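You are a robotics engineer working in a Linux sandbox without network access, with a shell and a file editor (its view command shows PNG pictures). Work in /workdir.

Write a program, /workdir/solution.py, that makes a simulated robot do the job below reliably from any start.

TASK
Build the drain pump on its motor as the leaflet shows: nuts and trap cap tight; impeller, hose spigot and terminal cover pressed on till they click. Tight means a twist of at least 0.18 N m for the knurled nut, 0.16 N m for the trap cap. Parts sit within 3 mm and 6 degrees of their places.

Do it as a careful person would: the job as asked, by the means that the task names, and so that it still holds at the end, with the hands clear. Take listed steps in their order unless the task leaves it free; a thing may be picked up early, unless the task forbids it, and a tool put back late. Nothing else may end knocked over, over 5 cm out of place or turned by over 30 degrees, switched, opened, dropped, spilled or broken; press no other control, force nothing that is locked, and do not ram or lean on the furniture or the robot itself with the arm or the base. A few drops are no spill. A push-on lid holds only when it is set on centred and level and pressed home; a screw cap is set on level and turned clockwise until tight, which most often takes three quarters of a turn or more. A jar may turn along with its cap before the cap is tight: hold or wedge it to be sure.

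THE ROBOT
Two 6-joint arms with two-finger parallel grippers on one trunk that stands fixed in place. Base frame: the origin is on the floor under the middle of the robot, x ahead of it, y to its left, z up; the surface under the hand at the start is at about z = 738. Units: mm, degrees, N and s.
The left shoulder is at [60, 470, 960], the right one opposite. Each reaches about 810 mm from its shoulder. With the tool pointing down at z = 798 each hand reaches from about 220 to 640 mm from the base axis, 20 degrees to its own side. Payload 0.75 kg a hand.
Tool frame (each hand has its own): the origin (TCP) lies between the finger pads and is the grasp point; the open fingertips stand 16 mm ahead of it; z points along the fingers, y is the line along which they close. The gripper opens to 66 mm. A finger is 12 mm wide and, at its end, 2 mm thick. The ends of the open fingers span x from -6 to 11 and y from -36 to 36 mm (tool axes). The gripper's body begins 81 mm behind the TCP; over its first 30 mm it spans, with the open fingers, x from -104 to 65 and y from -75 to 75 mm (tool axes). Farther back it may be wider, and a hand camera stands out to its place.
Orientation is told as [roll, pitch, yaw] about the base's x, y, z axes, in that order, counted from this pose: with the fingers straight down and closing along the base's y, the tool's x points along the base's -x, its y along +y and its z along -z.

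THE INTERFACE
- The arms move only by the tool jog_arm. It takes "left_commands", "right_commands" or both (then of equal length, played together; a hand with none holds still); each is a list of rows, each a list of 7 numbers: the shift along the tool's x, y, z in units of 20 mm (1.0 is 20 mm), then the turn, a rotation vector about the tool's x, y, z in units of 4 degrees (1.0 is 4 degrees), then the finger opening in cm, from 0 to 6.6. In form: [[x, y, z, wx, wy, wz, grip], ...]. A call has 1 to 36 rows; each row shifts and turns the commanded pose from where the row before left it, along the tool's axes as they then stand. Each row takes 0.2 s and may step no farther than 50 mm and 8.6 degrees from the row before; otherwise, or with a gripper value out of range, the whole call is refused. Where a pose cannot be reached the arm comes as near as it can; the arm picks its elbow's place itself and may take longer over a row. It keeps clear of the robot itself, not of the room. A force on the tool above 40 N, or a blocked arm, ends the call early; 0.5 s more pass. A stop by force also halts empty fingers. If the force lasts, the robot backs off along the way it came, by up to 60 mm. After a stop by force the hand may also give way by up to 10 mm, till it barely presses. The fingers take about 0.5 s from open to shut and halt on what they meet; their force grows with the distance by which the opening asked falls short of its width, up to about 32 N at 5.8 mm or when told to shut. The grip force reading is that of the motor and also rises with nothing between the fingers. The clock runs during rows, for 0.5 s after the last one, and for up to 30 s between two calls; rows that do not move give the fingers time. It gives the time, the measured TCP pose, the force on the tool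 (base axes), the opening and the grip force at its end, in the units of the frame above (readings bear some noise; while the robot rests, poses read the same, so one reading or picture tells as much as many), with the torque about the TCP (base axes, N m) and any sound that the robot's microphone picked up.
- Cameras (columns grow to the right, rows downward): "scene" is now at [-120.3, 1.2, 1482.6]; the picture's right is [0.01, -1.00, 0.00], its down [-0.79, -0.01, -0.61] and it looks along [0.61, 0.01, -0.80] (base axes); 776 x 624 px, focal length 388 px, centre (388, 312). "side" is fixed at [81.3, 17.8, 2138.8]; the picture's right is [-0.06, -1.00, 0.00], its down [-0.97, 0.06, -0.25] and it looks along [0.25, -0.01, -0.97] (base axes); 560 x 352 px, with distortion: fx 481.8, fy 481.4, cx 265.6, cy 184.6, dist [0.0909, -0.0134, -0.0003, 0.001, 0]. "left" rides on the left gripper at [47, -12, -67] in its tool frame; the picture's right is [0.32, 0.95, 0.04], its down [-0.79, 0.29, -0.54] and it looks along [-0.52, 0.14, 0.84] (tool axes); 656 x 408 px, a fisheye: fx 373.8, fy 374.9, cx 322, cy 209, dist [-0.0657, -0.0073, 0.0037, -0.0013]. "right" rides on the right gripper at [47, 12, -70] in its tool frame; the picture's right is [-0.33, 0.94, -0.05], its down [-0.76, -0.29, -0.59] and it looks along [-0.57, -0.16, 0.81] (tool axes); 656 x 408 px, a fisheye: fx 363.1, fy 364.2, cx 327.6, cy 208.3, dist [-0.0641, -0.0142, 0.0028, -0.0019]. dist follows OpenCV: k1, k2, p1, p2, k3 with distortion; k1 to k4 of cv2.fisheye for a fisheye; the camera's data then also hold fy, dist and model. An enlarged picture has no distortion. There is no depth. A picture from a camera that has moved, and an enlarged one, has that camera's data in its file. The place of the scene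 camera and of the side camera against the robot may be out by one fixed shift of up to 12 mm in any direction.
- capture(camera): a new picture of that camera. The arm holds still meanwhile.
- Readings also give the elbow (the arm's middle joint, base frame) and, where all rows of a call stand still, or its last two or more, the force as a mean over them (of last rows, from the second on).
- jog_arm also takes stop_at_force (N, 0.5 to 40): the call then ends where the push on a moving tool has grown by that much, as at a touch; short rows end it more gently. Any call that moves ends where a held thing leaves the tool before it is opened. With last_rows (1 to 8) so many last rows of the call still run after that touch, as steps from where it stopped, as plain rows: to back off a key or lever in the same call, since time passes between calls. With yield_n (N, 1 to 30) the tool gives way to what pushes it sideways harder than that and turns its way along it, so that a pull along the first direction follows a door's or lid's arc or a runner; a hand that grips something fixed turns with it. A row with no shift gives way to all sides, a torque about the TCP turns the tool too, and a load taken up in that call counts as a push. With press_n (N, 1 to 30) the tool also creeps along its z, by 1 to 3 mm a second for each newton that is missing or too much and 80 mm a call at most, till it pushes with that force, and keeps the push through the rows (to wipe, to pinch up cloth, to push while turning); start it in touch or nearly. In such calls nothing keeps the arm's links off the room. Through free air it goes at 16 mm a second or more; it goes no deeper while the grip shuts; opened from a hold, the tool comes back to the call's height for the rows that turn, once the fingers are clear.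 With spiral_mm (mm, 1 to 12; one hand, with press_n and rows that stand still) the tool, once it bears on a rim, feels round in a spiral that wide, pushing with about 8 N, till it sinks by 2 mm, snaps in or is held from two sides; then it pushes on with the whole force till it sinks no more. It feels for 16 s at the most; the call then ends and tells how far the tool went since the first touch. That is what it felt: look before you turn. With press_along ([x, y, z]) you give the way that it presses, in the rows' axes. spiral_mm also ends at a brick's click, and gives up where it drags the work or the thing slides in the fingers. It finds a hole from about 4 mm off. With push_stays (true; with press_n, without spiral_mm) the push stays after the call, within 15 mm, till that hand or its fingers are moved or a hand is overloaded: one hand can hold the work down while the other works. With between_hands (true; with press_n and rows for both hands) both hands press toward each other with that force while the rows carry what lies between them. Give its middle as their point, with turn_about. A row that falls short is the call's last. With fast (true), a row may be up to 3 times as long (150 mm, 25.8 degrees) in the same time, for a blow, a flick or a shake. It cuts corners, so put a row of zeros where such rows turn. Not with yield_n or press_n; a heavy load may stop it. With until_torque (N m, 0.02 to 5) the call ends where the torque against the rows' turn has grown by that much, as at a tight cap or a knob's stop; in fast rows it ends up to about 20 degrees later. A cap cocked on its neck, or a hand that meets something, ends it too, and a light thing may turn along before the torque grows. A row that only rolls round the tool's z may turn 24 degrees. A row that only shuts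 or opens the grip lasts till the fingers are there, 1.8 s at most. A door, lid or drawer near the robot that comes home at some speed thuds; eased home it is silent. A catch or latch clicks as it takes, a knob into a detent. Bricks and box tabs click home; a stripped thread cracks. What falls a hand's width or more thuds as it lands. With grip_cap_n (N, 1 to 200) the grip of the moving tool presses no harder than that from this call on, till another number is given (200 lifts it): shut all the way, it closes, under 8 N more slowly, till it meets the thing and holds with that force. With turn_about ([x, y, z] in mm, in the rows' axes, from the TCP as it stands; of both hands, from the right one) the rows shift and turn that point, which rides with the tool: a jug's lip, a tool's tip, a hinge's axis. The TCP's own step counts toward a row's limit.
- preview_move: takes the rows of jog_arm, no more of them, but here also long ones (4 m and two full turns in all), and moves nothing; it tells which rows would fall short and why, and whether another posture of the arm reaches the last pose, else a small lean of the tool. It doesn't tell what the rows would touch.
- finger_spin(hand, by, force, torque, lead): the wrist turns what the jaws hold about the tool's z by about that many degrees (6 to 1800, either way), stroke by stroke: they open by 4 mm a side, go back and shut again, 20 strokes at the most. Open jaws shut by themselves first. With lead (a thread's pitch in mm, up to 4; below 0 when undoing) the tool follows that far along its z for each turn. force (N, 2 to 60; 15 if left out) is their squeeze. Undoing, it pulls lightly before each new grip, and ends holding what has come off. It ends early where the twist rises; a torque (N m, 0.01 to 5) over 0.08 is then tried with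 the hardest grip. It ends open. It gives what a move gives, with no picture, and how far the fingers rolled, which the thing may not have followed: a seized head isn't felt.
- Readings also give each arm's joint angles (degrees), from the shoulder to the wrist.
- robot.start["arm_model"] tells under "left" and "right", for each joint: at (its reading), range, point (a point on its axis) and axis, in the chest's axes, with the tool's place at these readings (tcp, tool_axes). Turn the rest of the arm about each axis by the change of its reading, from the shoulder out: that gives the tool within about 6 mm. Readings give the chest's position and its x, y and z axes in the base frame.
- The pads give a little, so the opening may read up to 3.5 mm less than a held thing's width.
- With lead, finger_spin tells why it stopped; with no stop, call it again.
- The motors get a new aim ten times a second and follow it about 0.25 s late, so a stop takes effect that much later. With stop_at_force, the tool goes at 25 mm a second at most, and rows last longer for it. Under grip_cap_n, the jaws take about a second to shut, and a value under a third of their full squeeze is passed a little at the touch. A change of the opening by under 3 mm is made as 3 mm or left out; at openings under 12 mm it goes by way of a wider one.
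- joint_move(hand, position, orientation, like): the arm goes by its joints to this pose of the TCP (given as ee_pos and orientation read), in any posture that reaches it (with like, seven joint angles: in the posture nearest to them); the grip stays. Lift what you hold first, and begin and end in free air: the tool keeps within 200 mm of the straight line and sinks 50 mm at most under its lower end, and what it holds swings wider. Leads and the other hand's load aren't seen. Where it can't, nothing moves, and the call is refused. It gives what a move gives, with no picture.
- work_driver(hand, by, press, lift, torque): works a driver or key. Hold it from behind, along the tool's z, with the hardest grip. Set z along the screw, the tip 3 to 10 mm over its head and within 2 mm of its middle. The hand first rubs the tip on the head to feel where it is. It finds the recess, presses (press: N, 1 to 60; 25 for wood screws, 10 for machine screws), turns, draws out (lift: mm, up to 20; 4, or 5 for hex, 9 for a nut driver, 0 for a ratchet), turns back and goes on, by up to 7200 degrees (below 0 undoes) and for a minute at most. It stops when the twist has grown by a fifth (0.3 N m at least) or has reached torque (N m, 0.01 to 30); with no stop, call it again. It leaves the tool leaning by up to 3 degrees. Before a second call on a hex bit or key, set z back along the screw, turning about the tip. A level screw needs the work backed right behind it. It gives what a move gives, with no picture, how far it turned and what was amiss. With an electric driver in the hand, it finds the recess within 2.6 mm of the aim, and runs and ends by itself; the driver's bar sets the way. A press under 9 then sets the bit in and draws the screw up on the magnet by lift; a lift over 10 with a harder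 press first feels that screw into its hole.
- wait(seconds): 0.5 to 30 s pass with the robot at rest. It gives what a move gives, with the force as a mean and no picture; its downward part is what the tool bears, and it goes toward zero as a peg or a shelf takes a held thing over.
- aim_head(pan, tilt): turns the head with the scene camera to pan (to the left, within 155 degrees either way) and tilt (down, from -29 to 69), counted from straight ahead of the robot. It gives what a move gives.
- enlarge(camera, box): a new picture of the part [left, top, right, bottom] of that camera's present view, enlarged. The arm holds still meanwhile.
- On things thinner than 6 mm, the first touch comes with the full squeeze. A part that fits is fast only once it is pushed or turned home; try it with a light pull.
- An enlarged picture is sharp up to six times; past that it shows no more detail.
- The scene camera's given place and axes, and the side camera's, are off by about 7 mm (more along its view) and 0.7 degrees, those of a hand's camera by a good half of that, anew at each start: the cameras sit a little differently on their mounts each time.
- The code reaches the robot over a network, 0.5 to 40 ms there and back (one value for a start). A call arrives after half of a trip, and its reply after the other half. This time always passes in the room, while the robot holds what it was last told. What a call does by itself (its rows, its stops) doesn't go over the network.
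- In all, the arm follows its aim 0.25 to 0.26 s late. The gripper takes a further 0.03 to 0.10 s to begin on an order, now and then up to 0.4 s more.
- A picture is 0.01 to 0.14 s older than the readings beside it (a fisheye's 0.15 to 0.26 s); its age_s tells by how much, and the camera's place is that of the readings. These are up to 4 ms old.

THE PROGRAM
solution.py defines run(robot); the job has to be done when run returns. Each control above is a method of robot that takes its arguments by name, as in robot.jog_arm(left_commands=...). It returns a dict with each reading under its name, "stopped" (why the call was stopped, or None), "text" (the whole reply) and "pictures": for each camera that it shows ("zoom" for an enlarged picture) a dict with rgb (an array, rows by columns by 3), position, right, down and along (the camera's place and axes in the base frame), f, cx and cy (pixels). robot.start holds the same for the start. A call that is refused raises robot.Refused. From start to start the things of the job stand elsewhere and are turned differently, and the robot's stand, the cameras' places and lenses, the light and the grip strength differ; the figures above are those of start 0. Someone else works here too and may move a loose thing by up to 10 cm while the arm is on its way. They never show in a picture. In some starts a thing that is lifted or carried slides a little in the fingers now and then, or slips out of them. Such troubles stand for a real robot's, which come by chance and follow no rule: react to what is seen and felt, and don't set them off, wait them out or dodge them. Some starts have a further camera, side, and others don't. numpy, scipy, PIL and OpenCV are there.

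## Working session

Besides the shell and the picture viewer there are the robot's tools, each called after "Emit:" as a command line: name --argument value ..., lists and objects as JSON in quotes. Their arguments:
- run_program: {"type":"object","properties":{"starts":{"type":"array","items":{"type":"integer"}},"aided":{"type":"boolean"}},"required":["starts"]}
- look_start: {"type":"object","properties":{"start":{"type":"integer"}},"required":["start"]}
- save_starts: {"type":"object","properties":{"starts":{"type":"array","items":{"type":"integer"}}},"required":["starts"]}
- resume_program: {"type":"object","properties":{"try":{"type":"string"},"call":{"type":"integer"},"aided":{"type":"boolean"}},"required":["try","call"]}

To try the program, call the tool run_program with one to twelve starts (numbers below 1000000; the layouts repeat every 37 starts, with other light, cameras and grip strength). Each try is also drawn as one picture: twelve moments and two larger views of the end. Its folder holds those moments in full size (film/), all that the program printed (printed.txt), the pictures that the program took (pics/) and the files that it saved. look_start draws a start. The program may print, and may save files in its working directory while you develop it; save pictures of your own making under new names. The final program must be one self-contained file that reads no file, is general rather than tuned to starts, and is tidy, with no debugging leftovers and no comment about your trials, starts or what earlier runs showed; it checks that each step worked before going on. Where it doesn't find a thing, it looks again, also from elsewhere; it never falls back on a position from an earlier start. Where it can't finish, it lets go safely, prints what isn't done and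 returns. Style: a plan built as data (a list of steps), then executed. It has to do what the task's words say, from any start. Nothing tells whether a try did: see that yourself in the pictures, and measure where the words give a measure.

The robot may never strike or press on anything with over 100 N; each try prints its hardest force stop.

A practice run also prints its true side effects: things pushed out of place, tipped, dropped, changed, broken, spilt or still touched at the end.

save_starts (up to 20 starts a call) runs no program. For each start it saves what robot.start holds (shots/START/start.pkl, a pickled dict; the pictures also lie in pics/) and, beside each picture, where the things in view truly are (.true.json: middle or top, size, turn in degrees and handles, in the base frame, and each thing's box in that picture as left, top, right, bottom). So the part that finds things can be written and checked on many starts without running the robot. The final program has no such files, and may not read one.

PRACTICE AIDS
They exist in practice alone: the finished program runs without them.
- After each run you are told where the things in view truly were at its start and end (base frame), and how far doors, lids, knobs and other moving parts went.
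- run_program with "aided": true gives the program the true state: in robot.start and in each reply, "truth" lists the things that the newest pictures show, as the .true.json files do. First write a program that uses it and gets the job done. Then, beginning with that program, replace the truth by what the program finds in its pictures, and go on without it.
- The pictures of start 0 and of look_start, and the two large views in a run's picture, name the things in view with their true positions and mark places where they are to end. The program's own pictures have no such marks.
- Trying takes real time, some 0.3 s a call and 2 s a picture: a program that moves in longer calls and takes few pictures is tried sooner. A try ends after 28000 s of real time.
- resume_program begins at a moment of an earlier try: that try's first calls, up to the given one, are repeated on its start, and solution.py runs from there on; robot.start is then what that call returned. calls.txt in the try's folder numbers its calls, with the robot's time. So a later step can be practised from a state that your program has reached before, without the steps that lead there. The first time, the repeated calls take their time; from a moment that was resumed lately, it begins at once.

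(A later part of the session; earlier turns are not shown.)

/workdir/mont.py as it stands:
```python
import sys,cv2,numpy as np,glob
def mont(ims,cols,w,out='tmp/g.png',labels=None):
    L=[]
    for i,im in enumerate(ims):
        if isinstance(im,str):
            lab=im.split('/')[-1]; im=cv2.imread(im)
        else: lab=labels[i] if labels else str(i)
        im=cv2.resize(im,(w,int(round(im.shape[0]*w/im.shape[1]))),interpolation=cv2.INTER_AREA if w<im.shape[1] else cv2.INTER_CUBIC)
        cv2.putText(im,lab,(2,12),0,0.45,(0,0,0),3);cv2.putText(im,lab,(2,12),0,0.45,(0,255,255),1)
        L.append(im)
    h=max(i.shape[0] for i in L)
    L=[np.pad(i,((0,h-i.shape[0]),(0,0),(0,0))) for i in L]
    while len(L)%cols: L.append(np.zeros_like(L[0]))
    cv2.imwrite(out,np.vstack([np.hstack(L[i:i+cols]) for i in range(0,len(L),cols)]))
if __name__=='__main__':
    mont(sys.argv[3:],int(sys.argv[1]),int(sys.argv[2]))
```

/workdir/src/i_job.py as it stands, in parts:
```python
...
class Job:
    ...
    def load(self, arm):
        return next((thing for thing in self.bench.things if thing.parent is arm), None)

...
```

```bash
cd /workdir && grep -h "found rotor block" runs/064_start*/printed.txt runs/064_start*/log.txt 2>/dev/null | head -20; ls runs/064_start15; for s in 5 15 16 18 19 48 51; do echo == $s; grep "rotor block" runs/064_start$s/log* | head -8; done; cat rp.py
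```

```text
156 251 found rotor block 1.18 [273.43 544.45 767.93] 90.0
11 6 found rotor block 1.42 [439.4  243.58 746.43] 0.0
11 6 found rotor block 1.24 [390.87 153.99 762.81] 90.0
11 6 found rotor block 1.34 [433.35 192.14 764.38] 90.0
11 6 found rotor block 1.38 [348.57 285.59 748.89] 0.0
135 220 found rotor block 1.36 [350.94 278.56 744.  ] 0.0
11 6 found rotor block 1.44 [348.35 196.63 748.79] 0.0
11 6 found rotor block 1.41 [350.5  196.12 748.97] 0.0
calls.txt
cp
film
film.png
gd
log.txt
pics
printed.txt
solution.py
v
== 5
11 6   see 1 rotor block ok 0.83 105 [ 0.2  1.  -1.4  0.7 -0.6 -0.1] range 0.16 Bench 870
11 6 found rotor block 1.44 [348.35 196.63 748.79] 0.0
96 151   see 17 rotor block ok 0.83 106 [ 0.9  0.5 -1.3  0.6 -0.6  0.1] range 0.18 Bench 869
118 180   see 19 rotor block ok 0.83 106 [ 0.8  0.5 -1.1  0.5 -0.5  0. ] range 0.16 Bench 869
224 341   see 33 rotor block ok 0.83 106 [ 0.8  0.4 -1.   0.4 -0.5  0.1] range 0.15 Bench 869
492 717   see 65 rotor block ok 0.84 106 [ 0.9  0.5 -1.3  0.6 -0.4  0.1] range 0.19 Bench 869
586 834   see 78 rotor block ok 0.84 106 [ 0.9  0.5 -1.3  0.6 -0.4  0.1] range 0.18 Bench 869
681 954   see 91 rotor block ok 0.83 106 [ 0.8  0.5 -1.2  0.5 -0.4  0. ] range 0.17 Bench 869
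== 15
156 251   see 27 rotor block ok 0.51 98 [ 0.5  3.8 -2.4 -0.  -0.  -0.4] range -0.22 Bench 981
156 251 found rotor block 1.18 [273.43 544.45 767.93] 90.0
332 514   MOVED rotor block [416.0, 255.0, 769.0] tilt 90 by 322.59
345 523   see 53 rotor block ok 0.51 98 [-0.1  0.  -0.   0.  -0.1  0. ] range -0.01 Bench 978
== 16
11 6   see 1 rotor block ok 0.81 94 [-1.1  1.4 -0.2  0.1  0.1 -0.1] range -0.05 Bench 1038
11 6 found rotor block 1.42 [439.4  243.58 746.43] 0.0
135 195   see 21 rotor block ok 0.81 94 [ 0.4  0.  -0.5  0.1  0.1  0.1] range 0.06 Bench 1037
160 231   see 23 rotor block ok 0.81 94 [ 0.3  0.1 -0.5  0.1  0.1  0.1] range 0.05 Bench 1037
182 261   see 25 rotor block ok 0.81 94 [ 0.3  0.  -0.4  0.1  0.2  0. ] range 0.05 Bench 1037
416 614   see 53 rotor block ok 0.81 94 [ 0.1  0.  -0.2  0.   0.2 -0. ] range 0.03 Bench 1037
== 18
11 6   see 1 rotor block ok 0.64 123 [ 4.2  0.   3.   0.3 -1.1 -0.6] range 0.51 Bench 943
11 6 found rotor block 1.24 [390.87 153.99 762.81] 90.0
132 194   see 21 rotor block ok 0.64 123 [ 3.1 -0.8  2.1  0.3 -1.1 -0.6] range 0.39 Bench 943
378 572   see 52 rotor block ok 0.62 123 [ 2.5 -0.6  1.7  0.4 -0.9 -0.5] range 0.31 Bench 944
383 579   see 53 rotor block ok 0.76 141 [ 1.   0.   0.9 -0.3 -0.5 -0.1] range 0.47 Bench 265
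== 19
11 6   see 1 rotor block ok 0.73 122 [ 0.4 -0.5  0.4  0.1  0.6 -0.2] range 0.05 Bench 987
11 6 found rotor block 1.34 [433.35 192.14 764.38] 90.0
61 102   see 14 rotor block ok 0.66 134 [ 0.7 -0.6 -0.8  0.1  0.4 -0.4] range 0.38 Bench 328
77 134   see 17 rotor block ok 0.68 122 [ 1.7 -0.1  1.  -0.1 -0.3  0.1] range 0.65 Bench 272
181 282   see 28 rotor block ok 0.72 122 [ 0.1 -0.1 -0.2 -0.   0.5 -0.1] range 0.03 Bench 986
223 345   see 32 rotor block ok 0.73 122 [-0.1 -0.  -0.1 -0.   0.4 -0.1] range 0.0 Bench 986
245 376   see 34 rotor block ok 0.72 122 [-0.1  0.  -0.   0.   0.4  0. ] range -0.01 Bench 987
== 48
11 6   see 1 rotor block ok 0.78 115 [-2.9 -0.7  0.5 -0.2  0.  -0.1] range -0.2 Bench 863
11 6 found rotor block 1.38 [348.57 285.59 748.89] 0.0
135 220   see 21 rotor block NO 0.77 111 [-2.9  3.3  2.  -0.5 -0.2  2.8] range -0.1 Bench 861
135 220   see 21 rotor block ok 0.77 111 [-1.6  0.7  0.1 -0.1  0.1  0. ] range -0.13 Bench 864
135 220 found rotor block 1.36 [350.94 278.56 744.  ] 0.0
358 536   see 54 rotor block ok 0.77 111 [-0.1 -0.   0.1 -0.1  0.1 -0. ] range -0.01 Bench 863
== 51
11 6   see 1 rotor block ok 0.82 105 [ 1.1  2.1 -1.   2.3  0.   1. ] range 0.19 Bench 884
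11 6 found rotor block 1.41 [350.5  196.12 748.97] 0.0
61 102   see 14 rotor block ok 0.82 129 [ 0.5 -0.5  0.7 -0.2  0.1 -1.1] range -0.19 Bench 292
135 217   see 22 rotor block ok 0.82 105 [ 0.6  0.7 -0.9  1.9  0.1  1. ] range 0.13 Bench 884
283 434   see 42 rotor block ok 0.8 105 [ 0.6  0.7 -0.8  1.9  0.   0.8] range 0.12 Bench 885
# replay a head survey offline: rp.py run first_pic_no
import sys,glob,json,pickle,os
sys.path.insert(0,'/workdir')
from mont import mont
exec(''.join(open(f).read() for f in sorted(glob.glob('/workdir/src/*.py')))); exec(open('/workdir/devtail.py').read())
def log(*a): print(*[round(float(x),2) if isinstance(x,(float,np.floating)) else x for x in a])
def pic(path):
    d=json.load(open(path[:-3]+'json')); d['rgb']=cv2.imread(path)[:,:,::-1].copy(); return d
class Fake:
    def __init__(s,run,n): s.files=[f for f in sorted(glob.glob('/workdir/runs/%s/pics/*.png'%run)) if int(os.path.basename(f).split('_')[0])>=n]
    def aim_head(s,**k): pass
    def wait(s,**k): pass
    def capture(s,camera): return {'pictures':{camera:pic(s.files.pop(0))}}
    def enlarge(s,camera,box): return {'pictures':{'zoom':pic(s.files.pop(0))}}
if __name__=='__main__':
    os.chdir('/workdir/tmp')
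    belief=Belief(); bench=Bench(belief); head=Head(Fake(sys.argv[1],int(sys.argv[2])),belief); view=head.look()
    chart=Chart(bench,view,head.camera())
    for cell in chart.blobs(KINDS['motor'],3):
        sc,w=chart.sighting(KINDS['motor'],cell); print(cell+chart.CORNER,sc,None if w is None else (w[:3,3],heading(w[:,0])/DEG))
    try: take_stock(bench,head,view)
    except Trouble as e: print(e)
    pal=np.array([(120,170,210),(0,0,0),(255,255,255),(255,0,0),(0,200,0),(0,0,255),(0,255,255),(90,90,90)],np.uint8)
    mont([getattr(view,'im',view.rgb[:,:,::-1])[:,400:-400].copy(),pal[chart.colours][::-1,::-1].copy()],1,1000,'/workdir/tmp/g.png')
```

```bash
cd /workdir && python - <<'E'
import cv2
from mont import mont
ims=[]
for f in ['01_60s','04_293s','05_454s','06_691s']:
    im=cv2.imread(f'runs/067_start15/film/{f}.png'); print(im.shape)
    h,w=im.shape[:2]
    ims.append(im[int(h*.33):int(h*.62),int(w*.2):int(w*.62)])
mont(ims,2,600)
E
```

```text
(400, 640, 3)
(400, 640, 3)
(400, 640, 3)
(400, 640, 3)
```

View /workdir/tmp/g.png

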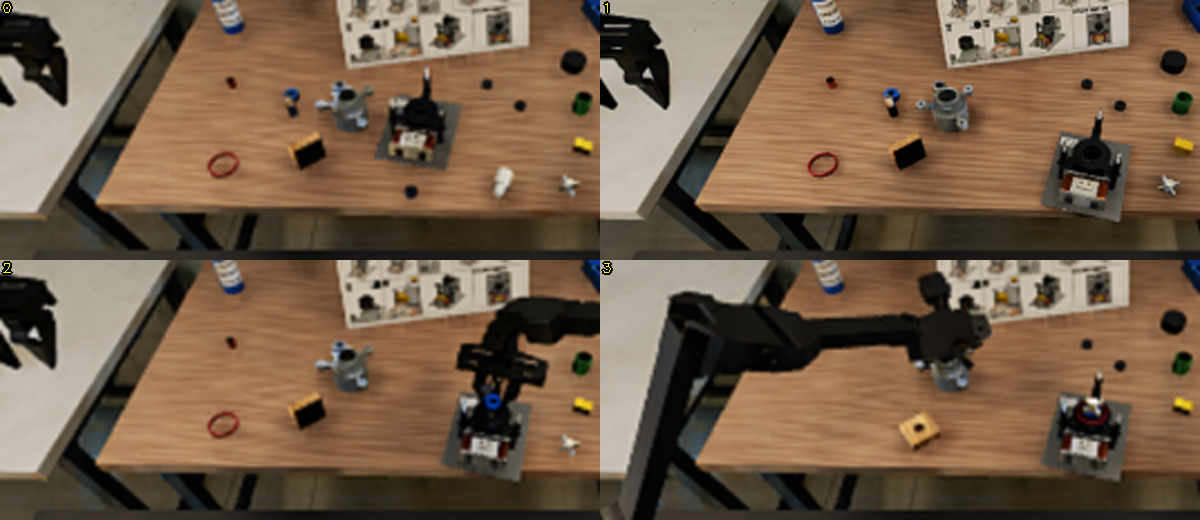

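```bash
cd /workdir && ls shots | head -30; ls shots/15 shots/15/pics; python - <<'E'
import json,glob,cv2
from mont import mont
ims=[];labs=[]
for s in range(20):
    f=glob.glob(f'shots/{s}/pics/*scene*.true.json')
    if not f: continue
    d=json.load(open(f[0]))
    L=d if isinstance(d,list) else d.get('things',d)
    for t in L:
        if 'block' in t['name']:
            print(s,t)
            im=cv2.imread(f[0].replace('.true.json','.png')); b=t['box']; cx=int((b[0]+b[2])/2); cy=int((b[1]+b[3])/2)
            ims.append(im[cy-25:cy+25,cx-25:cx+25]); labs.append(str(s))
mont(ims,7,150,labels=labs)
E
```

```text
0
1
10
11
12
13
14
15
16
17
18
19
2
3
4
5
6
7
8
9
shots/15:
pics
start.pkl

shots/15/pics:
000_left.json
000_left.png
000_left.true.json
000_right.json
000_right.png
000_right.true.json
000_scene.json
000_scene.png
000_scene.true.json
000_side.json
000_side.png
000_side.true.json
0 {'name': 'rotor block', 'centre': [353.0, 61.0, 748.0], 'size': [61.0, 61.0, 20.0], 'yaw': -73.0, 'tilt': 0, 'foot_top_z': [738.0, 758.0], 'box': [346, 326, 379, 359]}
1 {'name': 'rotor block', 'centre': [319.0, 147.0, 772.0], 'size': [57.0, 57.0, 19.0], 'yaw': 97.0, 'tilt': 90, 'foot_top_z': [743.0, 801.0], 'box': [273, 312, 291, 346]}
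2 {'name': 'rotor block', 'centre': [331.0, 216.0, 754.0], 'size': [65.0, 65.0, 22.0], 'yaw': -129.0, 'tilt': 0, 'foot_top_z': [743.0, 765.0], 'box': [297, 331, 332, 364]}
3 {'name': 'rotor block', 'centre': [353.0, 186.0, 744.0], 'size': [64.0, 64.0, 21.0], 'yaw': -115.0, 'tilt': 0, 'foot_top_z': [733.0, 755.0], 'box': [297, 354, 336, 391]}
4 {'name': 'rotor block', 'centre': [359.0, 214.0, 743.0], 'size': [59.0, 59.0, 20.0], 'yaw': -128.0, 'tilt': 0, 'foot_top_z': [733.0, 753.0], 'box': [244, 361, 285, 398]}
5 {'name': 'rotor block', 'centre': [347.0, 204.0, 750.0], 'size': [62.0, 62.0, 21.0], 'yaw': -94.0, 'tilt': 0, 'foot_top_z': [739.0, 760.0], 'box': [332, 272, 360, 297]}
6 {'name': 'rotor block', 'centre': [322.0, 194.0, 776.0], 'size': [59.0, 59.0, 20.0], 'yaw': 83.0, 'tilt': 90, 'foot_top_z': [747.0, 806.0], 'box': [333, 282, 348, 311]}
7 {'name': 'rotor block', 'centre': [334.0, 247.0, 749.0], 'size': [60.0, 60.0, 20.0], 'yaw': -50.0, 'tilt': 0, 'foot_top_z': [739.0, 759.0], 'box': [302, 296, 332, 324]}
8 {'name': 'rotor block', 'centre': [368.0, 159.0, 756.0], 'size': [56.0, 56.0, 19.0], 'yaw': -136.0, 'tilt': 0, 'foot_top_z': [747.0, 766.0], 'box': [297, 345, 331, 377]}
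9 {'name': 'rotor block', 'centre': [355.0, 154.0, 744.0], 'size': [56.0, 56.0, 19.0], 'yaw': -55.0, 'tilt': 0, 'foot_top_z': [735.0, 754.0], 'box': [330, 290, 357, 316]}
10 {'name': 'rotor block', 'centre': [370.0, 314.0, 751.0], 'size': [62.0, 62.0, 21.0], 'yaw': -44.0, 'tilt': 0, 'foot_top_z': [741.0, 761.0], 'box': [320, 279, 355, 312]}
11 {'name': 'rotor block', 'centre': [356.0, 269.0, 741.0], 'size': [64.0, 64.0, 21.0], 'yaw': -114.0, 'tilt': 0, 'foot_top_z': [731.0, 752.0], 'box': [281, 295, 316, 325]}
12 {'name': 'rotor block', 'centre': [375.0, 182.0, 751.0], 'size': [56.0, 56.0, 19.0], 'yaw': -29.0, 'tilt': 0, 'foot_top_z': [742.0, 761.0], 'box': [319, 298, 354, 330]}
13 {'name': 'rotor block', 'centre': [400.0, 231.0, 763.0], 'size': [63.0, 63.0, 21.0], 'yaw': -78.0, 'tilt': 90, 'foot_top_z': [731.0, 794.0], 'box': [302, 289, 334, 315]}
14 {'name': 'rotor block', 'centre': [350.0, 194.0, 752.0], 'size': [60.0, 60.0, 20.0], 'yaw': -85.0, 'tilt': 0, 'foot_top_z': [742.0, 762.0], 'box': [284, 356, 310, 383]}
15 {'name': 'rotor block', 'centre': [420.0, 239.0, 769.0], 'size': [60.0, 60.0, 20.0], 'yaw': 37.0, 'tilt': 90, 'foot_top_z': [739.0, 799.0], 'box': [315, 264, 340, 290]}
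16 {'name': 'rotor block', 'centre': [433.0, 235.0, 750.0], 'size': [56.0, 56.0, 19.0], 'yaw': -68.0, 'tilt': 0, 'foot_top_z': [741.0, 759.0], 'box': [315, 321, 341, 346]}
17 {'name': 'rotor block', 'centre': [285.0, 219.0, 780.0], 'size': [62.0, 62.0, 21.0], 'yaw': 94.0, 'tilt': 90, 'foot_top_z': [749.0, 811.0], 'box': [349, 292, 364, 325]}
18 {'name': 'rotor block', 'centre': [386.0, 164.0, 767.0], 'size': [56.0, 56.0, 19.0], 'yaw': -141.0, 'tilt': 90, 'foot_top_z': [739.0, 795.0], 'box': [337, 298, 364, 328]}
19 {'name': 'rotor block', 'centre': [428.0, 196.0, 759.0], 'size': [56.0, 56.0, 19.0], 'yaw': -120.0, 'tilt': 90, 'foot_top_z': [731.0, 787.0], 'box': [320, 347, 346, 378]}
```

View /workdir/tmp/g.png

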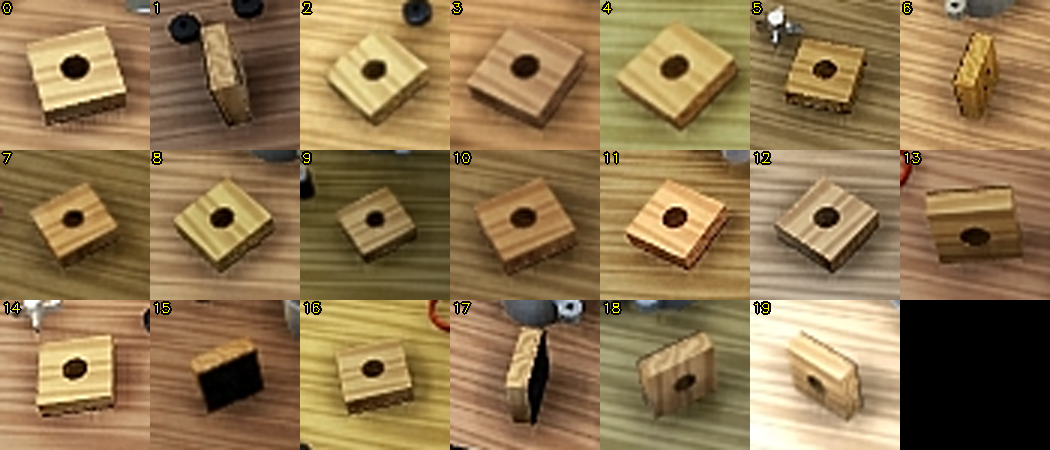

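```bash
cd /workdir && cp -r src tmp/src_067 && cat src/b_vision.py | sed -n 1,125p; cat ed.py
```

```text
# ---------------------------------------------------------------- solid models

class Model:
    """Turned solids (x, y, outline as (radius, height) pairs, counter-clockwise) and boxes
    (x0, x1, y0, y1, z0, z1, yaw). Blockers are boxes that only hide, lines are bare edges."""

    def __init__(self, lathes=(), boxes=(), blockers=(), lines=()):
        cones = [(x, y, *a, *b) for x, y, outline in lathes for a, b in zip(outline, outline[1:])]
        cones = np.array(cones, float).reshape(-1, 6)
        flat = np.abs(cones[:, 3] - cones[:, 5]) < 1e-2
        self.discs, self.cones = cones[flat], cones[~flat]
        self.circles = list(dict.fromkeys((x, y, r, z) for x, y, outline in lathes for r, z in outline if r > 0))
        self.boxes = [np.array(box, float) for box in (*boxes, *blockers)]
        self.lines = [(np.array(a, float), np.array(b, float)) for a, b in lines]
        for box in boxes:
            corners = np.array(list(itertools.product(box[0:2], box[2:4], box[4:6]))) @ rot(Z * box[6]).T
            self.lines += [(corners[i], corners[i | bit]) for i in range(8) for bit in (1, 2, 4) if not i & bit]
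        cloud = [self.edges(np.array([0, 0, 1e4]), 5.0)[0]]
        for x, y, r0, z0, r1, z1 in self.cones:
            for share in np.linspace(0, 1, int(abs(z1 - z0) / 9) + 2)[1:-1]:
                ring = np.linspace(0, 2 * math.pi, int(r0) + 3, endpoint=False)
                cloud.append([(r0 + share * (r1 - r0)) * toward(a) + (x, y, z0 + share * (z1 - z0)) for a in ring])
        self.cloud = np.vstack(cloud)
        self.height, self.radius = self.cloud[:, 2].max(), np.hypot(*self.cloud[:, :2].T).max()

    def edges(self, eye, step):
        """Points and directions along all creases and along the outlines seen from the eye."""
        points, tangents = [], []
        for x, y, r, z in self.circles:
            a = np.linspace(0, 2 * math.pi, max(10, int(6.28 * r / step + 0.37)), endpoint=False) + z
            points.append(np.c_[x + r * np.cos(a), y + r * np.sin(a), 0 * a + z])
            tangents.append(np.c_[-np.sin(a), np.cos(a), 0 * a])
        lines = list(self.lines)
        for x, y, r0, z0, r1, z1 in self.cones:
            cosine = (r0 + (r1 - r0) * (eye[2] - z0) / (z1 - z0)) / (math.hypot(eye[0] - x, eye[1] - y) + 1e-9)
            if abs(cosine) < 0.97 and abs(z1 - z0) > 2.5:
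                for sign in (-1, 1):
                    out = toward(heading(eye - (x, y, 0)) + sign * math.acos(cosine))
                    lines.append(((r0 + 0.01) * out + (x, y, z0), (r1 + 0.01) * out + (x, y, z1)))
        for a, b in lines:
            count = int(norm(b - a) / step + 0.37)
            points.append(a + np.outer((np.arange(count) + 0.5) / max(count, 1), b - a))
            tangents.append(np.tile(unit(b - a), (count, 1)))
        return np.vstack(points), np.vstack(tangents)

    def first_hit(self, eye, points):
        """Share of the way from the eye to each point at which the model is first met."""
        d = points - eye
        d[np.abs(d) < 1e-9] = 1e-9
        dx, dy, dz = d[:, :1], d[:, 1:2], d[:, 2:]
        best = np.full(len(d), np.inf)
        if len(self.discs):
            x, y, r0, z0, r1, _ = self.discs.T
            t = (z0 - eye[2]) / dz
            rr = (eye[0] - x + t * dx) ** 2 + (eye[1] - y + t * dy) ** 2
            best = np.where((t > 0) & ((rr - r0 ** 2) * (rr - r1 ** 2) <= 0), t, np.inf).min(1)
        if len(self.cones):
            x, y, r0, z0, r1, z1 = self.cones.T
            k = (r1 - r0) / (z1 - z0)
            ex, ey, er = eye[0] - x, eye[1] - y, r0 + k * (eye[2] - z0)
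            a = dx ** 2 + dy ** 2 - (k * dz) ** 2 + 1e-12
            b = ex * dx + ey * dy - er * k * dz
            gap = b * b - a * (ex ** 2 + ey ** 2 - er ** 2)
            root = np.sqrt(np.abs(gap))
            for t in ((-b - root) / a, (-b + root) / a):
                z = eye[2] + t * dz
                best = np.minimum(best, np.where((gap > 0) & (t > 0) & ((z - z0) * (z - z1) <= 0), t, np.inf).min(1))
        for box in self.boxes:
            r = rot(Z * box[6])
            way = d @ r + 1e-12
            low, high = (box[0:6:2] - eye @ r) / way, (box[1:6:2] - eye @ r) / way
            near, far = np.minimum(low, high).max(1), np.maximum(low, high).min(1)
            best = np.minimum(best, np.where((near < far) & (near > 0), near, np.inf))
        return best

    def hides(self, eye, points):
        return self.first_hit(eye, points) < 1 - 0.25 / np.linalg.norm(points - eye, axis=1)


# ---------------------------------------------------------------- pictures and edge fitting

Fit = namedtuple("Fit", "pose information support count")


class View:
    """An undistorted picture. All poses in here are in the camera's frame."""
    BINS = 8

    def __init__(self, picture):
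        self.rgb = picture["rgb"]
        self.f, self.centre = float(picture["f"]), np.array([picture["cx"], picture["cy"]], float) - 0.5
        u, _, vt = np.linalg.svd(np.c_[picture["right"], picture["down"], picture["along"]])
        self.told = pose(picture["position"], u @ vt)
        self.size = np.array(self.rgb.shape[1::-1])
        self.free = np.ones(self.rgb.shape[:2], np.uint8)
        tone = cv2.GaussianBlur(self.rgb.astype(np.float32), (0, 0), 0.8)
        self.tone = np.sqrt((tone + 6) / (np.percentile(tone[::8, ::8], 90) + 30))
        self._distances = None

    def only_red(self, f):
        """A coarser copy with this focal length, in which all that is not red is plain."""
        size = np.round(self.size * f / self.f).astype(int)
        k, rgb = size[0] / self.size[0], cv2.resize(self.rgb, size, interpolation=cv2.INTER_AREA)
        red = np.clip((np.log(rgb + 8.0) @ (1, -1.3, 0.3) - 0.38) / 0.3, 0, 1)[..., None]
        (cx, cy), (right, down, along, position) = k * (self.centre + 0.5), self.told[:3].T
        copy = View(dict(rgb=red * rgb + (1 - red) * (20, 110, 110), f=k * self.f, cx=cx, cy=cy, right=right, down=down, along=along, position=position))
        copy.free = cv2.resize(self.free, size)
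        return copy

    def project(self, points):
        return self.f * points[..., :2] / np.maximum(points[..., 2:], 1.0) + self.centre

    def ray(self, pixels):
        flat = (np.asarray(pixels, float) - self.centre) / self.f
        return np.concatenate([flat, np.ones_like(flat[..., :1])], -1)

    def shows(self, points):
        uv = self.project(points)
        inside = (points[:, 2] > 5) & (uv > 3).all(1) & (uv < self.size - 4).all(1)
        uv = np.clip(uv, 0, self.size - 1).astype(int)
        return inside & (self.free[uv[:, 1], uv[:, 0]] > 0)

    def distances(self):
def sub(f,a,b):
    s=open(f).read(); assert s.count(a)==1,(f,a,s.count(a)); open(f,'w').write(s.replace(a,b))
```

```bash
cd /workdir && cat src/f_arm.py; cat devtail.py
```

```text
# ---------------------------------------------------------------- one arm

class Trouble(Exception):
    """A move or a check did not come out as it should."""


class Arm:
    """Drives one hand to true poses, allowing for the arm's errors and its joints' friction."""
    # joint zeros, joint gains, sag, link lengths, shoulder shift, shoulder tilt
    ERRORS = np.r_[np.array([1.5, 1.5, 1.5, 3, 2, 2]) * DEG, [0.007] * 6, [0.6 * DEG] * 2, 1.5, 1.5, 1.5, [3.0] * 3, [0.4 * DEG] * 2]
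    SLACK = np.r_[[0.35] * 3, [0.08 * DEG] * 3]
    STIFFNESS = np.array([43.0, 125, 160, 12, 42, 9]) * 1000    # N mm per radian
    FRICTION = np.array([0.13, 1.25, 0.52, 0.12, 0.28, 0.2]) * DEG
    SAG = np.array([0, -1.5, -0.45, 0, 0, 0]) * DEG
    WIDE = 66.0

    def __init__(self, robot, belief, side):
        self.robot, self.belief, self.side = robot, belief, side
        self.sign = 1 if side == "left" else -1
        self.shoulder = np.add(robot.start["chest position"], robot.start["arm_model"][side]["point"][1])
        self.parking = pose((280, 500 * self.sign, 1070), FINGERS_DOWN)
        self.keys = [(side, "errors"), (side, "slack"), (side, "mount")]
        for key, deviation in zip(self.keys, (self.ERRORS, self.SLACK, np.r_[[3.5] * 3, [0.3 * DEG] * 3])):
            belief.reset(key, 0, deviation)
        self.q, self.opening, self.holding, self.sounds, self.trim = None, self.WIDE, 0.0, "", np.zeros((2, 6))
        self.read(robot.start)
        self.aimed(self.q + self.band(self.q).mean(0))
        self.lens = robot.start["pictures"][side]
        self.bracket = inv(forward(self.q, self.shoulder)) @ View(self.lens).told

    def read(self, reply):
        side = self.side
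        axes = Rotation.from_euler("xyz", reply[side + "_orientation"], degrees=True).as_matrix() @ FINGERS_DOWN
        q = inverse(pose(reply[side + "_ee_pos"], axes), self.shoulder)
        joints = np.delete(reply[side + "_joint angles"], 2) * DEG * [-self.sign, 1, 1, -self.sign, 1, -self.sign]
        q = joints if q is None or np.abs(q - joints).max() > 0.5 * DEG else q
        if self.q is not None:
            self.belief.fade(self.keys[1], math.exp(-0.05 - norm(q - self.q) / (25 * DEG)), self.SLACK)
        self.q, self.reply, self.width = q, reply, reply[side + "_width"]
        self.sounds += reply.get("heard") or ""

    def aimed(self, q, adrift=True):
        """Notes the joint angles that the robot aims at; while it is adrift they are a guess."""
        self.aim, self.sent, self.adrift = q, forward(q, self.shoulder), adrift

    def pose(self, q=None):
        """The true pose of the tool at these joint readings."""
        q = self.q if q is None else q
        zeros, gains, sag, longer, shift, tilt = np.split(self.belief[self.keys[0]], [6, 12, 14, 17, 20])
        true = q + zeros + gains * (q - (0, 0.5, 1.2, 0, 1.5, 0))
        true[1:3] += sag * (self.load(q)[1:3] - 1)
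        result = turned(forward(true, self.shoulder + shift, longer), (*tilt, 0), self.shoulder)
        return result @ twist(self.belief[self.keys[1]])

    def zeros(self):
        return self.belief[self.keys[0]][:6]

    def mount(self):
        return self.bracket @ twist(self.belief[self.keys[2]])

    def camera(self):
        return self.pose() @ self.mount()

    def joints_for(self, target, give=0.0):
        """The joint readings that put the tool truly at this pose, or None. A joint may end at its limit, `give` short."""
        aim = shifted(target, -self.belief[self.keys[0]][17:20])
        for _ in range(4):
            q = inverse(aim, self.shoulder)
            if q is None:
                return None
            q = q - self.zeros()
            miss = target @ inv(self.pose(q))
            aim = miss @ aim
            if norm(apply(miss, target[:3, 3]) - target[:3, 3]) < 0.02:
                break
        return q.clip(JOINT_LOW, JOINT_HIGH) if (q > JOINT_LOW - give).all() and (q < JOINT_HIGH + give).all() else None

    def raised(self, tool, height):
        """This pose at no less than that height, drawn in if it would be out of reach."""
        tool = shifted(tool, Z * max(0.0, height - tool[2, 3]))
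        wrist = tool[:3, 3] - HAND_LENGTH * tool[:3, 2] - self.shoulder
        return shifted(tool, -toward(heading(wrist)) * max(0.0, norm(wrist[:2]) - math.sqrt(max(596 ** 2 - wrist[2] ** 2, 0))))

    @staticmethod
    def load(q):
        """Weight borne by each joint, as a share of that with the arm well out."""
        forearm = math.sin(q[1] + q[2])
        return np.array([1, 0.75 * math.sin(q[1] + 0.2) + 0.46 * forearm, forearm, 1, 1, 1])

    def band(self, q):
        """How far the command leads each joint when it turns down and when it turns up."""
        load = self.load(q)
        return self.trim + self.SAG * load + np.outer((-1, 1), self.FRICTION * (0.42 + 0.58 * load))

    def strain(self, q, force):
        """The joints' deflection under a force at the fingertips."""
        wrench = np.r_[force, np.cross(16 * self.pose(q)[:3, 2], force)]
        return jacobian(q + self.zeros(), self.shoulder).T @ wrench / self.STIFFNESS

    def call(self, rows, **options):
        rows = [[*map(float, row / np.repeat([20, 4], 3)), self.opening / 10] for row in rows]
        self.read(self.robot.jog_arm(**{self.side + "_commands": rows}, **options))
        if self.reply["stopped"]:
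            self.aimed(self.q)
            raise Trouble(f"the {self.side} arm was {self.reply['stopped']}")

    def home(self):
        """Goes to the parking place by its joints, after which the commanded pose is known exactly."""
        self.read(self.robot.joint_move(hand=self.side, position=self.parking[:3, 3].tolist(), orientation=[0, 0, 0]))
        self.aimed(inverse(self.parking, self.shoulder), adrift=False)

    def torque(self):
        """The torque that resists a clockwise roll."""
        return -float(self.reply[self.side + "_torque"] @ forward(self.q, self.shoulder)[:3, 2])

    def grip(self, opening, squeeze=200):
        self.opening = float(np.clip(opening, 0, self.WIDE))
        self.call(np.zeros((2, 6)), grip_cap_n=squeeze)

    def command(self, aims):
        """Sends joint commands as rows. The robot takes rows to 0.1 mm and 0.01 degrees, so each
        row makes up for the rounding of the one before."""
        rows, aims = [], list(aims)
        while aims:
            way, step = aims[0] - self.aim, untwist(inv(self.sent) @ forward(aims[0], self.shoulder))
            count = max(norm(step[:3]) / 46, norm(step[3:]) / (8.2 * DEG), np.abs(way).max() / (12 * DEG))
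            if not way[:5].any():
                step[:5], count = 0, abs(way[5]) / (23 * DEG)
            if count > 1:
                aims[:1] = [self.aim + way * share for share in np.linspace(0, 1, int(count) + 2)[1:]]
                continue
            rows.append(np.r_[step[:3].round(1), (step[3:] / DEG).round(2)])
            self.aim, self.sent = aims.pop(0), self.sent @ twist(rows[-1] * np.repeat([1, DEG], 3))
            if len(rows) == 36 or not aims:
                self.call(rows)
                rows = []

    def roll(self, by):
        """Turns the last joint alone by so many degrees."""
        self.command([self.aim + (0, 0, 0, 0, 0, by * DEG)])

    def shake(self, by=16):
        """Rolls to and fro, which sheds rubber that is barely held or clings to a finger."""
        self.command([self.aim + (0, 0, 0, 0, 0, way * by * DEG) for way in (1, -1, 1, -1, 1, -1, 0)])

    def follow(self, path, push=None):
        """Leads the joints along a path of readings; push (N) builds up along it."""
        aims, at, lead = [], self.q, np.clip(self.aim - self.q, *self.band(self.q))
        for i, q in enumerate(path):
            low, high = self.band(q)
            moving = np.abs(q - at) > 0.05 * DEG
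            lead = np.where(moving, np.where(q > at, high, low), lead)
            at = np.where(moving, q, at)
            aims.append(q + lead)
            if push is not None:
                strain = self.strain(q, np.broadcast_to(push, (len(path), 3))[i])
                aims[-1] = q + strain + np.where(moving, lead, np.clip(lead + 2 * strain, low, high))
        self.command(aims)

    def line(self, start, target, step=40.0):
        """Joint readings along the straight way between two true poses."""
        shift, turn = target[:3, 3] - start[:3, 3], rotvec(target[:3, :3] @ start[:3, :3].T)
        count = int(max(norm(shift) / step, norm(turn) / (7 * DEG))) + 1
        path = [self.joints_for(pose(start[:3, 3] + share * shift, rot(share * turn) @ start[:3, :3]), 20 * DEG)
                for share in np.arange(1, count + 1) / count]
        if any(q is None for q in path):
            raise Trouble("the way is out of reach")
        return path

    def move(self, target, step=15.0, push=None):
        self.follow(self.line(self.pose(), target, step), push)

    def lift(self, by, step=10.0):
        self.move(self.raised(self.pose(), self.pose()[2, 3] + by), step)

    def press(self, force):
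        self.follow([self.q] * 2, -force * Z)

    def relax(self):
        """Takes the push out of the joints without moving them."""
        slack = self.q + self.band(self.q).mean(0)
        self.command([(self.aim + slack) / 2, slack])

    def settle(self, target, within, point=PINCH):
        """Backs off upward and comes in again until a point of the tool rests over its place.
        The joints stick and slip, so every approach ends a little differently."""
        back = np.array([-0.35, -0.7, -0.9, 1.0, 1.6, -1.2]) * DEG
        q = self.line(target, target)[0]
        for attempt in range(9):
            miss = apply(self.pose(), point) - apply(target, point)
            if norm(miss * (1, 1, 0.35)) < within * (1 + 0.12 * attempt) and norm(rotvec(inv(target) @ self.pose())) < 1.2 * within * DEG:
                break
            self.follow([q + back * share for share in (1, 1, 0.6, 0.3, 0.1, 0)])
            gap = np.clip(q - self.q, -DEG, DEG)
            self.trim[(back < 0) * 1, range(6)] += gap * np.where(np.abs(gap) > 0.3 * np.abs(back), 0.6, 0.3)
            self.trim = np.clip(self.trim, -0.7 * DEG, 0.7 * DEG)
        log("  settle", attempt, miss, self.trim[(back < 0) * 1, range(6)] / DEG)  # dev

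    def look(self, point, half_angle):
        """An enlarged picture round a point, with the fingers masked out."""
        self.read(self.robot.wait(seconds=0.5))
        x, y, z = apply(inv(self.camera()), point)
        bent = math.atan2(math.hypot(x, y), z) / max(math.hypot(x, y), 1e-6) * self.lens["f"]
        rows, columns = self.lens["rgb"].shape[:2]
        half = half_angle * DEG * self.lens["f"]
        u, v = np.clip(self.lens["cx"] + bent * x, half, columns - half), np.clip(self.lens["cy"] + bent * y, 20, rows - 20)
        box = [int(u - half), int(v - 20), int(u + half), int(v + 20)]
        view = View(self.robot.enlarge(camera=self.side, box=box)["pictures"]["zoom"])
        outlines = [[(8.8, -0.5, 16.6), (-1.9, -0.5, 16.6), (8.8, 3.2, 16.6), (-28, 7, -56), (18.6, 25, -34), (10, 7, -50), (0, 30, -50)],
                    [(19, 8, -34), (19.5, 28, -34), (21, 30, -39), (21, 30, -46), (20, 8, -44), (0, 8, -56), (0, 44, -56)]]
        for side, outline in itertools.product((-1, 1), outlines):
            corners = apply(inv(self.mount()), [(x, side * (self.width / 2 + y), z) for x, y, z in outline])
            cv2.fillConvexPoly(view.free, cv2.convexHull(view.project(corners).clip(-9000, 9000).astype(np.int32)), 0)
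        return view
import pickle,time,io,os,sys,types,traceback
np.set_printoptions(precision=2,suppress=True,linewidth=200)
DEV=types.SimpleNamespace(n=0,t=0,pic=0,file=None,truth=None,job=None,heads=set())
def log(*a):
    if DEV.file is None: DEV.file=open('log.txt','w')
    print('%d %.0f'%(DEV.n,DEV.t),*[round(float(x),2) if isinstance(x,(float,np.floating)) else x for x in a],file=DEV.file,flush=True)
def show(view,thing,fit,others,seen,before):
    if not hasattr(view,'im'):
        DEV.pic+=1; view.no=DEV.pic; view.im=(255*(view.rgb[:,:,::-1]/255.)**.65).astype(np.uint8).copy()
        cv2.drawContours(view.im,cv2.findContours(1-view.free,cv2.RETR_LIST,cv2.CHAIN_APPROX_SIMPLE)[0],-1,(160,80,0),1)
    for p in view.samples(thing.model,fit.pose,others,9)[0]: cv2.circle(view.im,(int(p[0]*16),int(p[1]*16)),14,(0,255,0) if seen else (0,0,255),-1,cv2.LINE_AA,4)
    os.makedirs('v',exist_ok=True); cv2.imwrite('v/%03d.jpg'%view.no,view.im)
    log('  see',view.no,thing.kind.name,'ok' if seen else 'NO',fit.support,fit.count,(untwist(inv(before)@fit.pose)*[1,1,1,57.3,57.3,57.3]).round(1),'range',100*(norm(apply(fit.pose,Z*thing.kind.model.height/2))/norm(apply(before,Z*thing.kind.model.height/2))-1),type(thing.parent).__name__,round(norm(before[:3,3])))
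class Spy:
    def __init__(s,r): s.r=r; s.start=r.start; s.Refused=r.Refused
    def __getattr__(s,k):
        def f(**kw):
            o=getattr(s.r,k)(**kw); DEV.n+=1; DEV.t=o.get('t',DEV.t); DEV.truth=o.get('truth') or DEV.truth
            odd={k:v for k,v in o.items() if v and not k.startswith(('left','right','chest','head')) and k not in('t','text','pictures','truth')}
            if odd: log('   !',k,odd)
            head=o.get('text','').split('t: ')[0].strip() if k in('jog_arm','joint_move') else ''
            if head and head not in DEV.heads: DEV.heads.add(head); log('   !!',head[:300])
            return o
        return f
SHARED={**{('kind',k):v for k,v in KINDS.items()},**{('model',k):v.model for k,v in KINDS.items()}}
def checkpoint(job,name):
    class P(pickle.Pickler):
        def persistent_id(s,o):
            if isinstance(o,Spy): return 'robot'
            if isinstance(o,type) and globals().get(o.__name__) is o: return ('class',o.__name__)
            if isinstance(o,(Kind,Model)): return next(k for k,v in SHARED.items() if v is o)
    os.makedirs('cp',exist_ok=True)
    with open('cp/%s.pkl'%name,'wb') as f: P(f).dump((DEV.n,DEV.pic,job))
    log('CHECKPOINT',name,'call',DEV.n)
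def restore(robot,path):
    class U(pickle.Unpickler):
        def persistent_load(s,k): return robot if k=='robot' else globals()[k[1]] if k[0]=='class' else SHARED[k]
    DEV.n,DEV.pic,job=U(open(path,'rb')).load()
    return job
NAMES={'pump motor':'motor','pump housing':'housing'}
def get_truth(job):
    T=job.robot.capture(camera='scene').get('truth') or []
    for t in T: t['name']=NAMES.get(t['name'],t['name'])
    return T
def truth_report(job,step):
    T=DEV.truth or []
    m=[t for t in T if t['name'].endswith('motor')]
    if not m: return
    m=m[0]; s=m['size'][1]/185; M=upright([*m['centre'][:2],m['foot_top_z'][0]],m['yaw']*DEG)@pose([0,12.5*s,0])
    for t in T:
        c=apply(inv(M),t['centre'])/s-(*step.site,step.seat+KINDS[step.part].model.height/2)-np.array([5.8,12.8,0])*(step.part=='housing')
        if NAMES.get(t['name'],t['name'])==step.part and norm(c[:2])<50: log('  TRUTH',step.part,c.round(1),'tilt',t.get('tilt'),'yaw',t.get('yaw'),'motor',m['centre'][:2],m['yaw'])
def truth_moves(job):
    if not DEV.truth: return
    for t in get_truth(job):
        e=[th.middle()-t['centre'] for th in job.bench.things if th.kind.name==t['name'] and th.parent]
        if t['name'] in KINDS and min(map(norm,e),default=99)>(22 if t['name'] in('motor','housing') else 10): log('  MOVED',t['name'],t['centre'],'tilt',t.get('tilt'),'by',min(map(norm,e),default=None))
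def spied(f):
    return lambda robot: f(Spy(robot))
def resumed(path,first,last=13):
    def g(robot):
        job=restore(Spy(robot),path.replace('startK','start'+os.getcwd().split('start')[-1]))
        if first=='p': job.attempt(job.arrange)
        for i in range(0 if first=='p' else first,last):
            checkpoint(job,i); job.attempt(job.fit,PLAN[i])
        checkpoint(job,last); job.stand_down()
    return g
def guarded(f):
    def g(robot):
        try: f(robot)
        except Exception as e: log(traceback.format_exc(limit=-4)); print('EXC',repr(e)[:150])
    return g
def dump(view,thing,where,spread,others,search):
    if getattr(view,'dumped',0) or view.size[0]>1500: return
    view.dumped=1; os.makedirs('gd',exist_ok=True)
    names={id(k.model):n for n,k in KINDS.items()}
    pickle.dump(dict(png=cv2.imencode('.png',view.rgb)[1],f=view.f,centre=view.centre,told=view.told,free=cv2.imencode('.png',view.free)[1],where=where,spread=spread,others=[(names[id(m)],t) for m,t in others],parent=type(thing.parent).__name__),open('gd/%04d.pkl'%DEV.n,'wb'))
```

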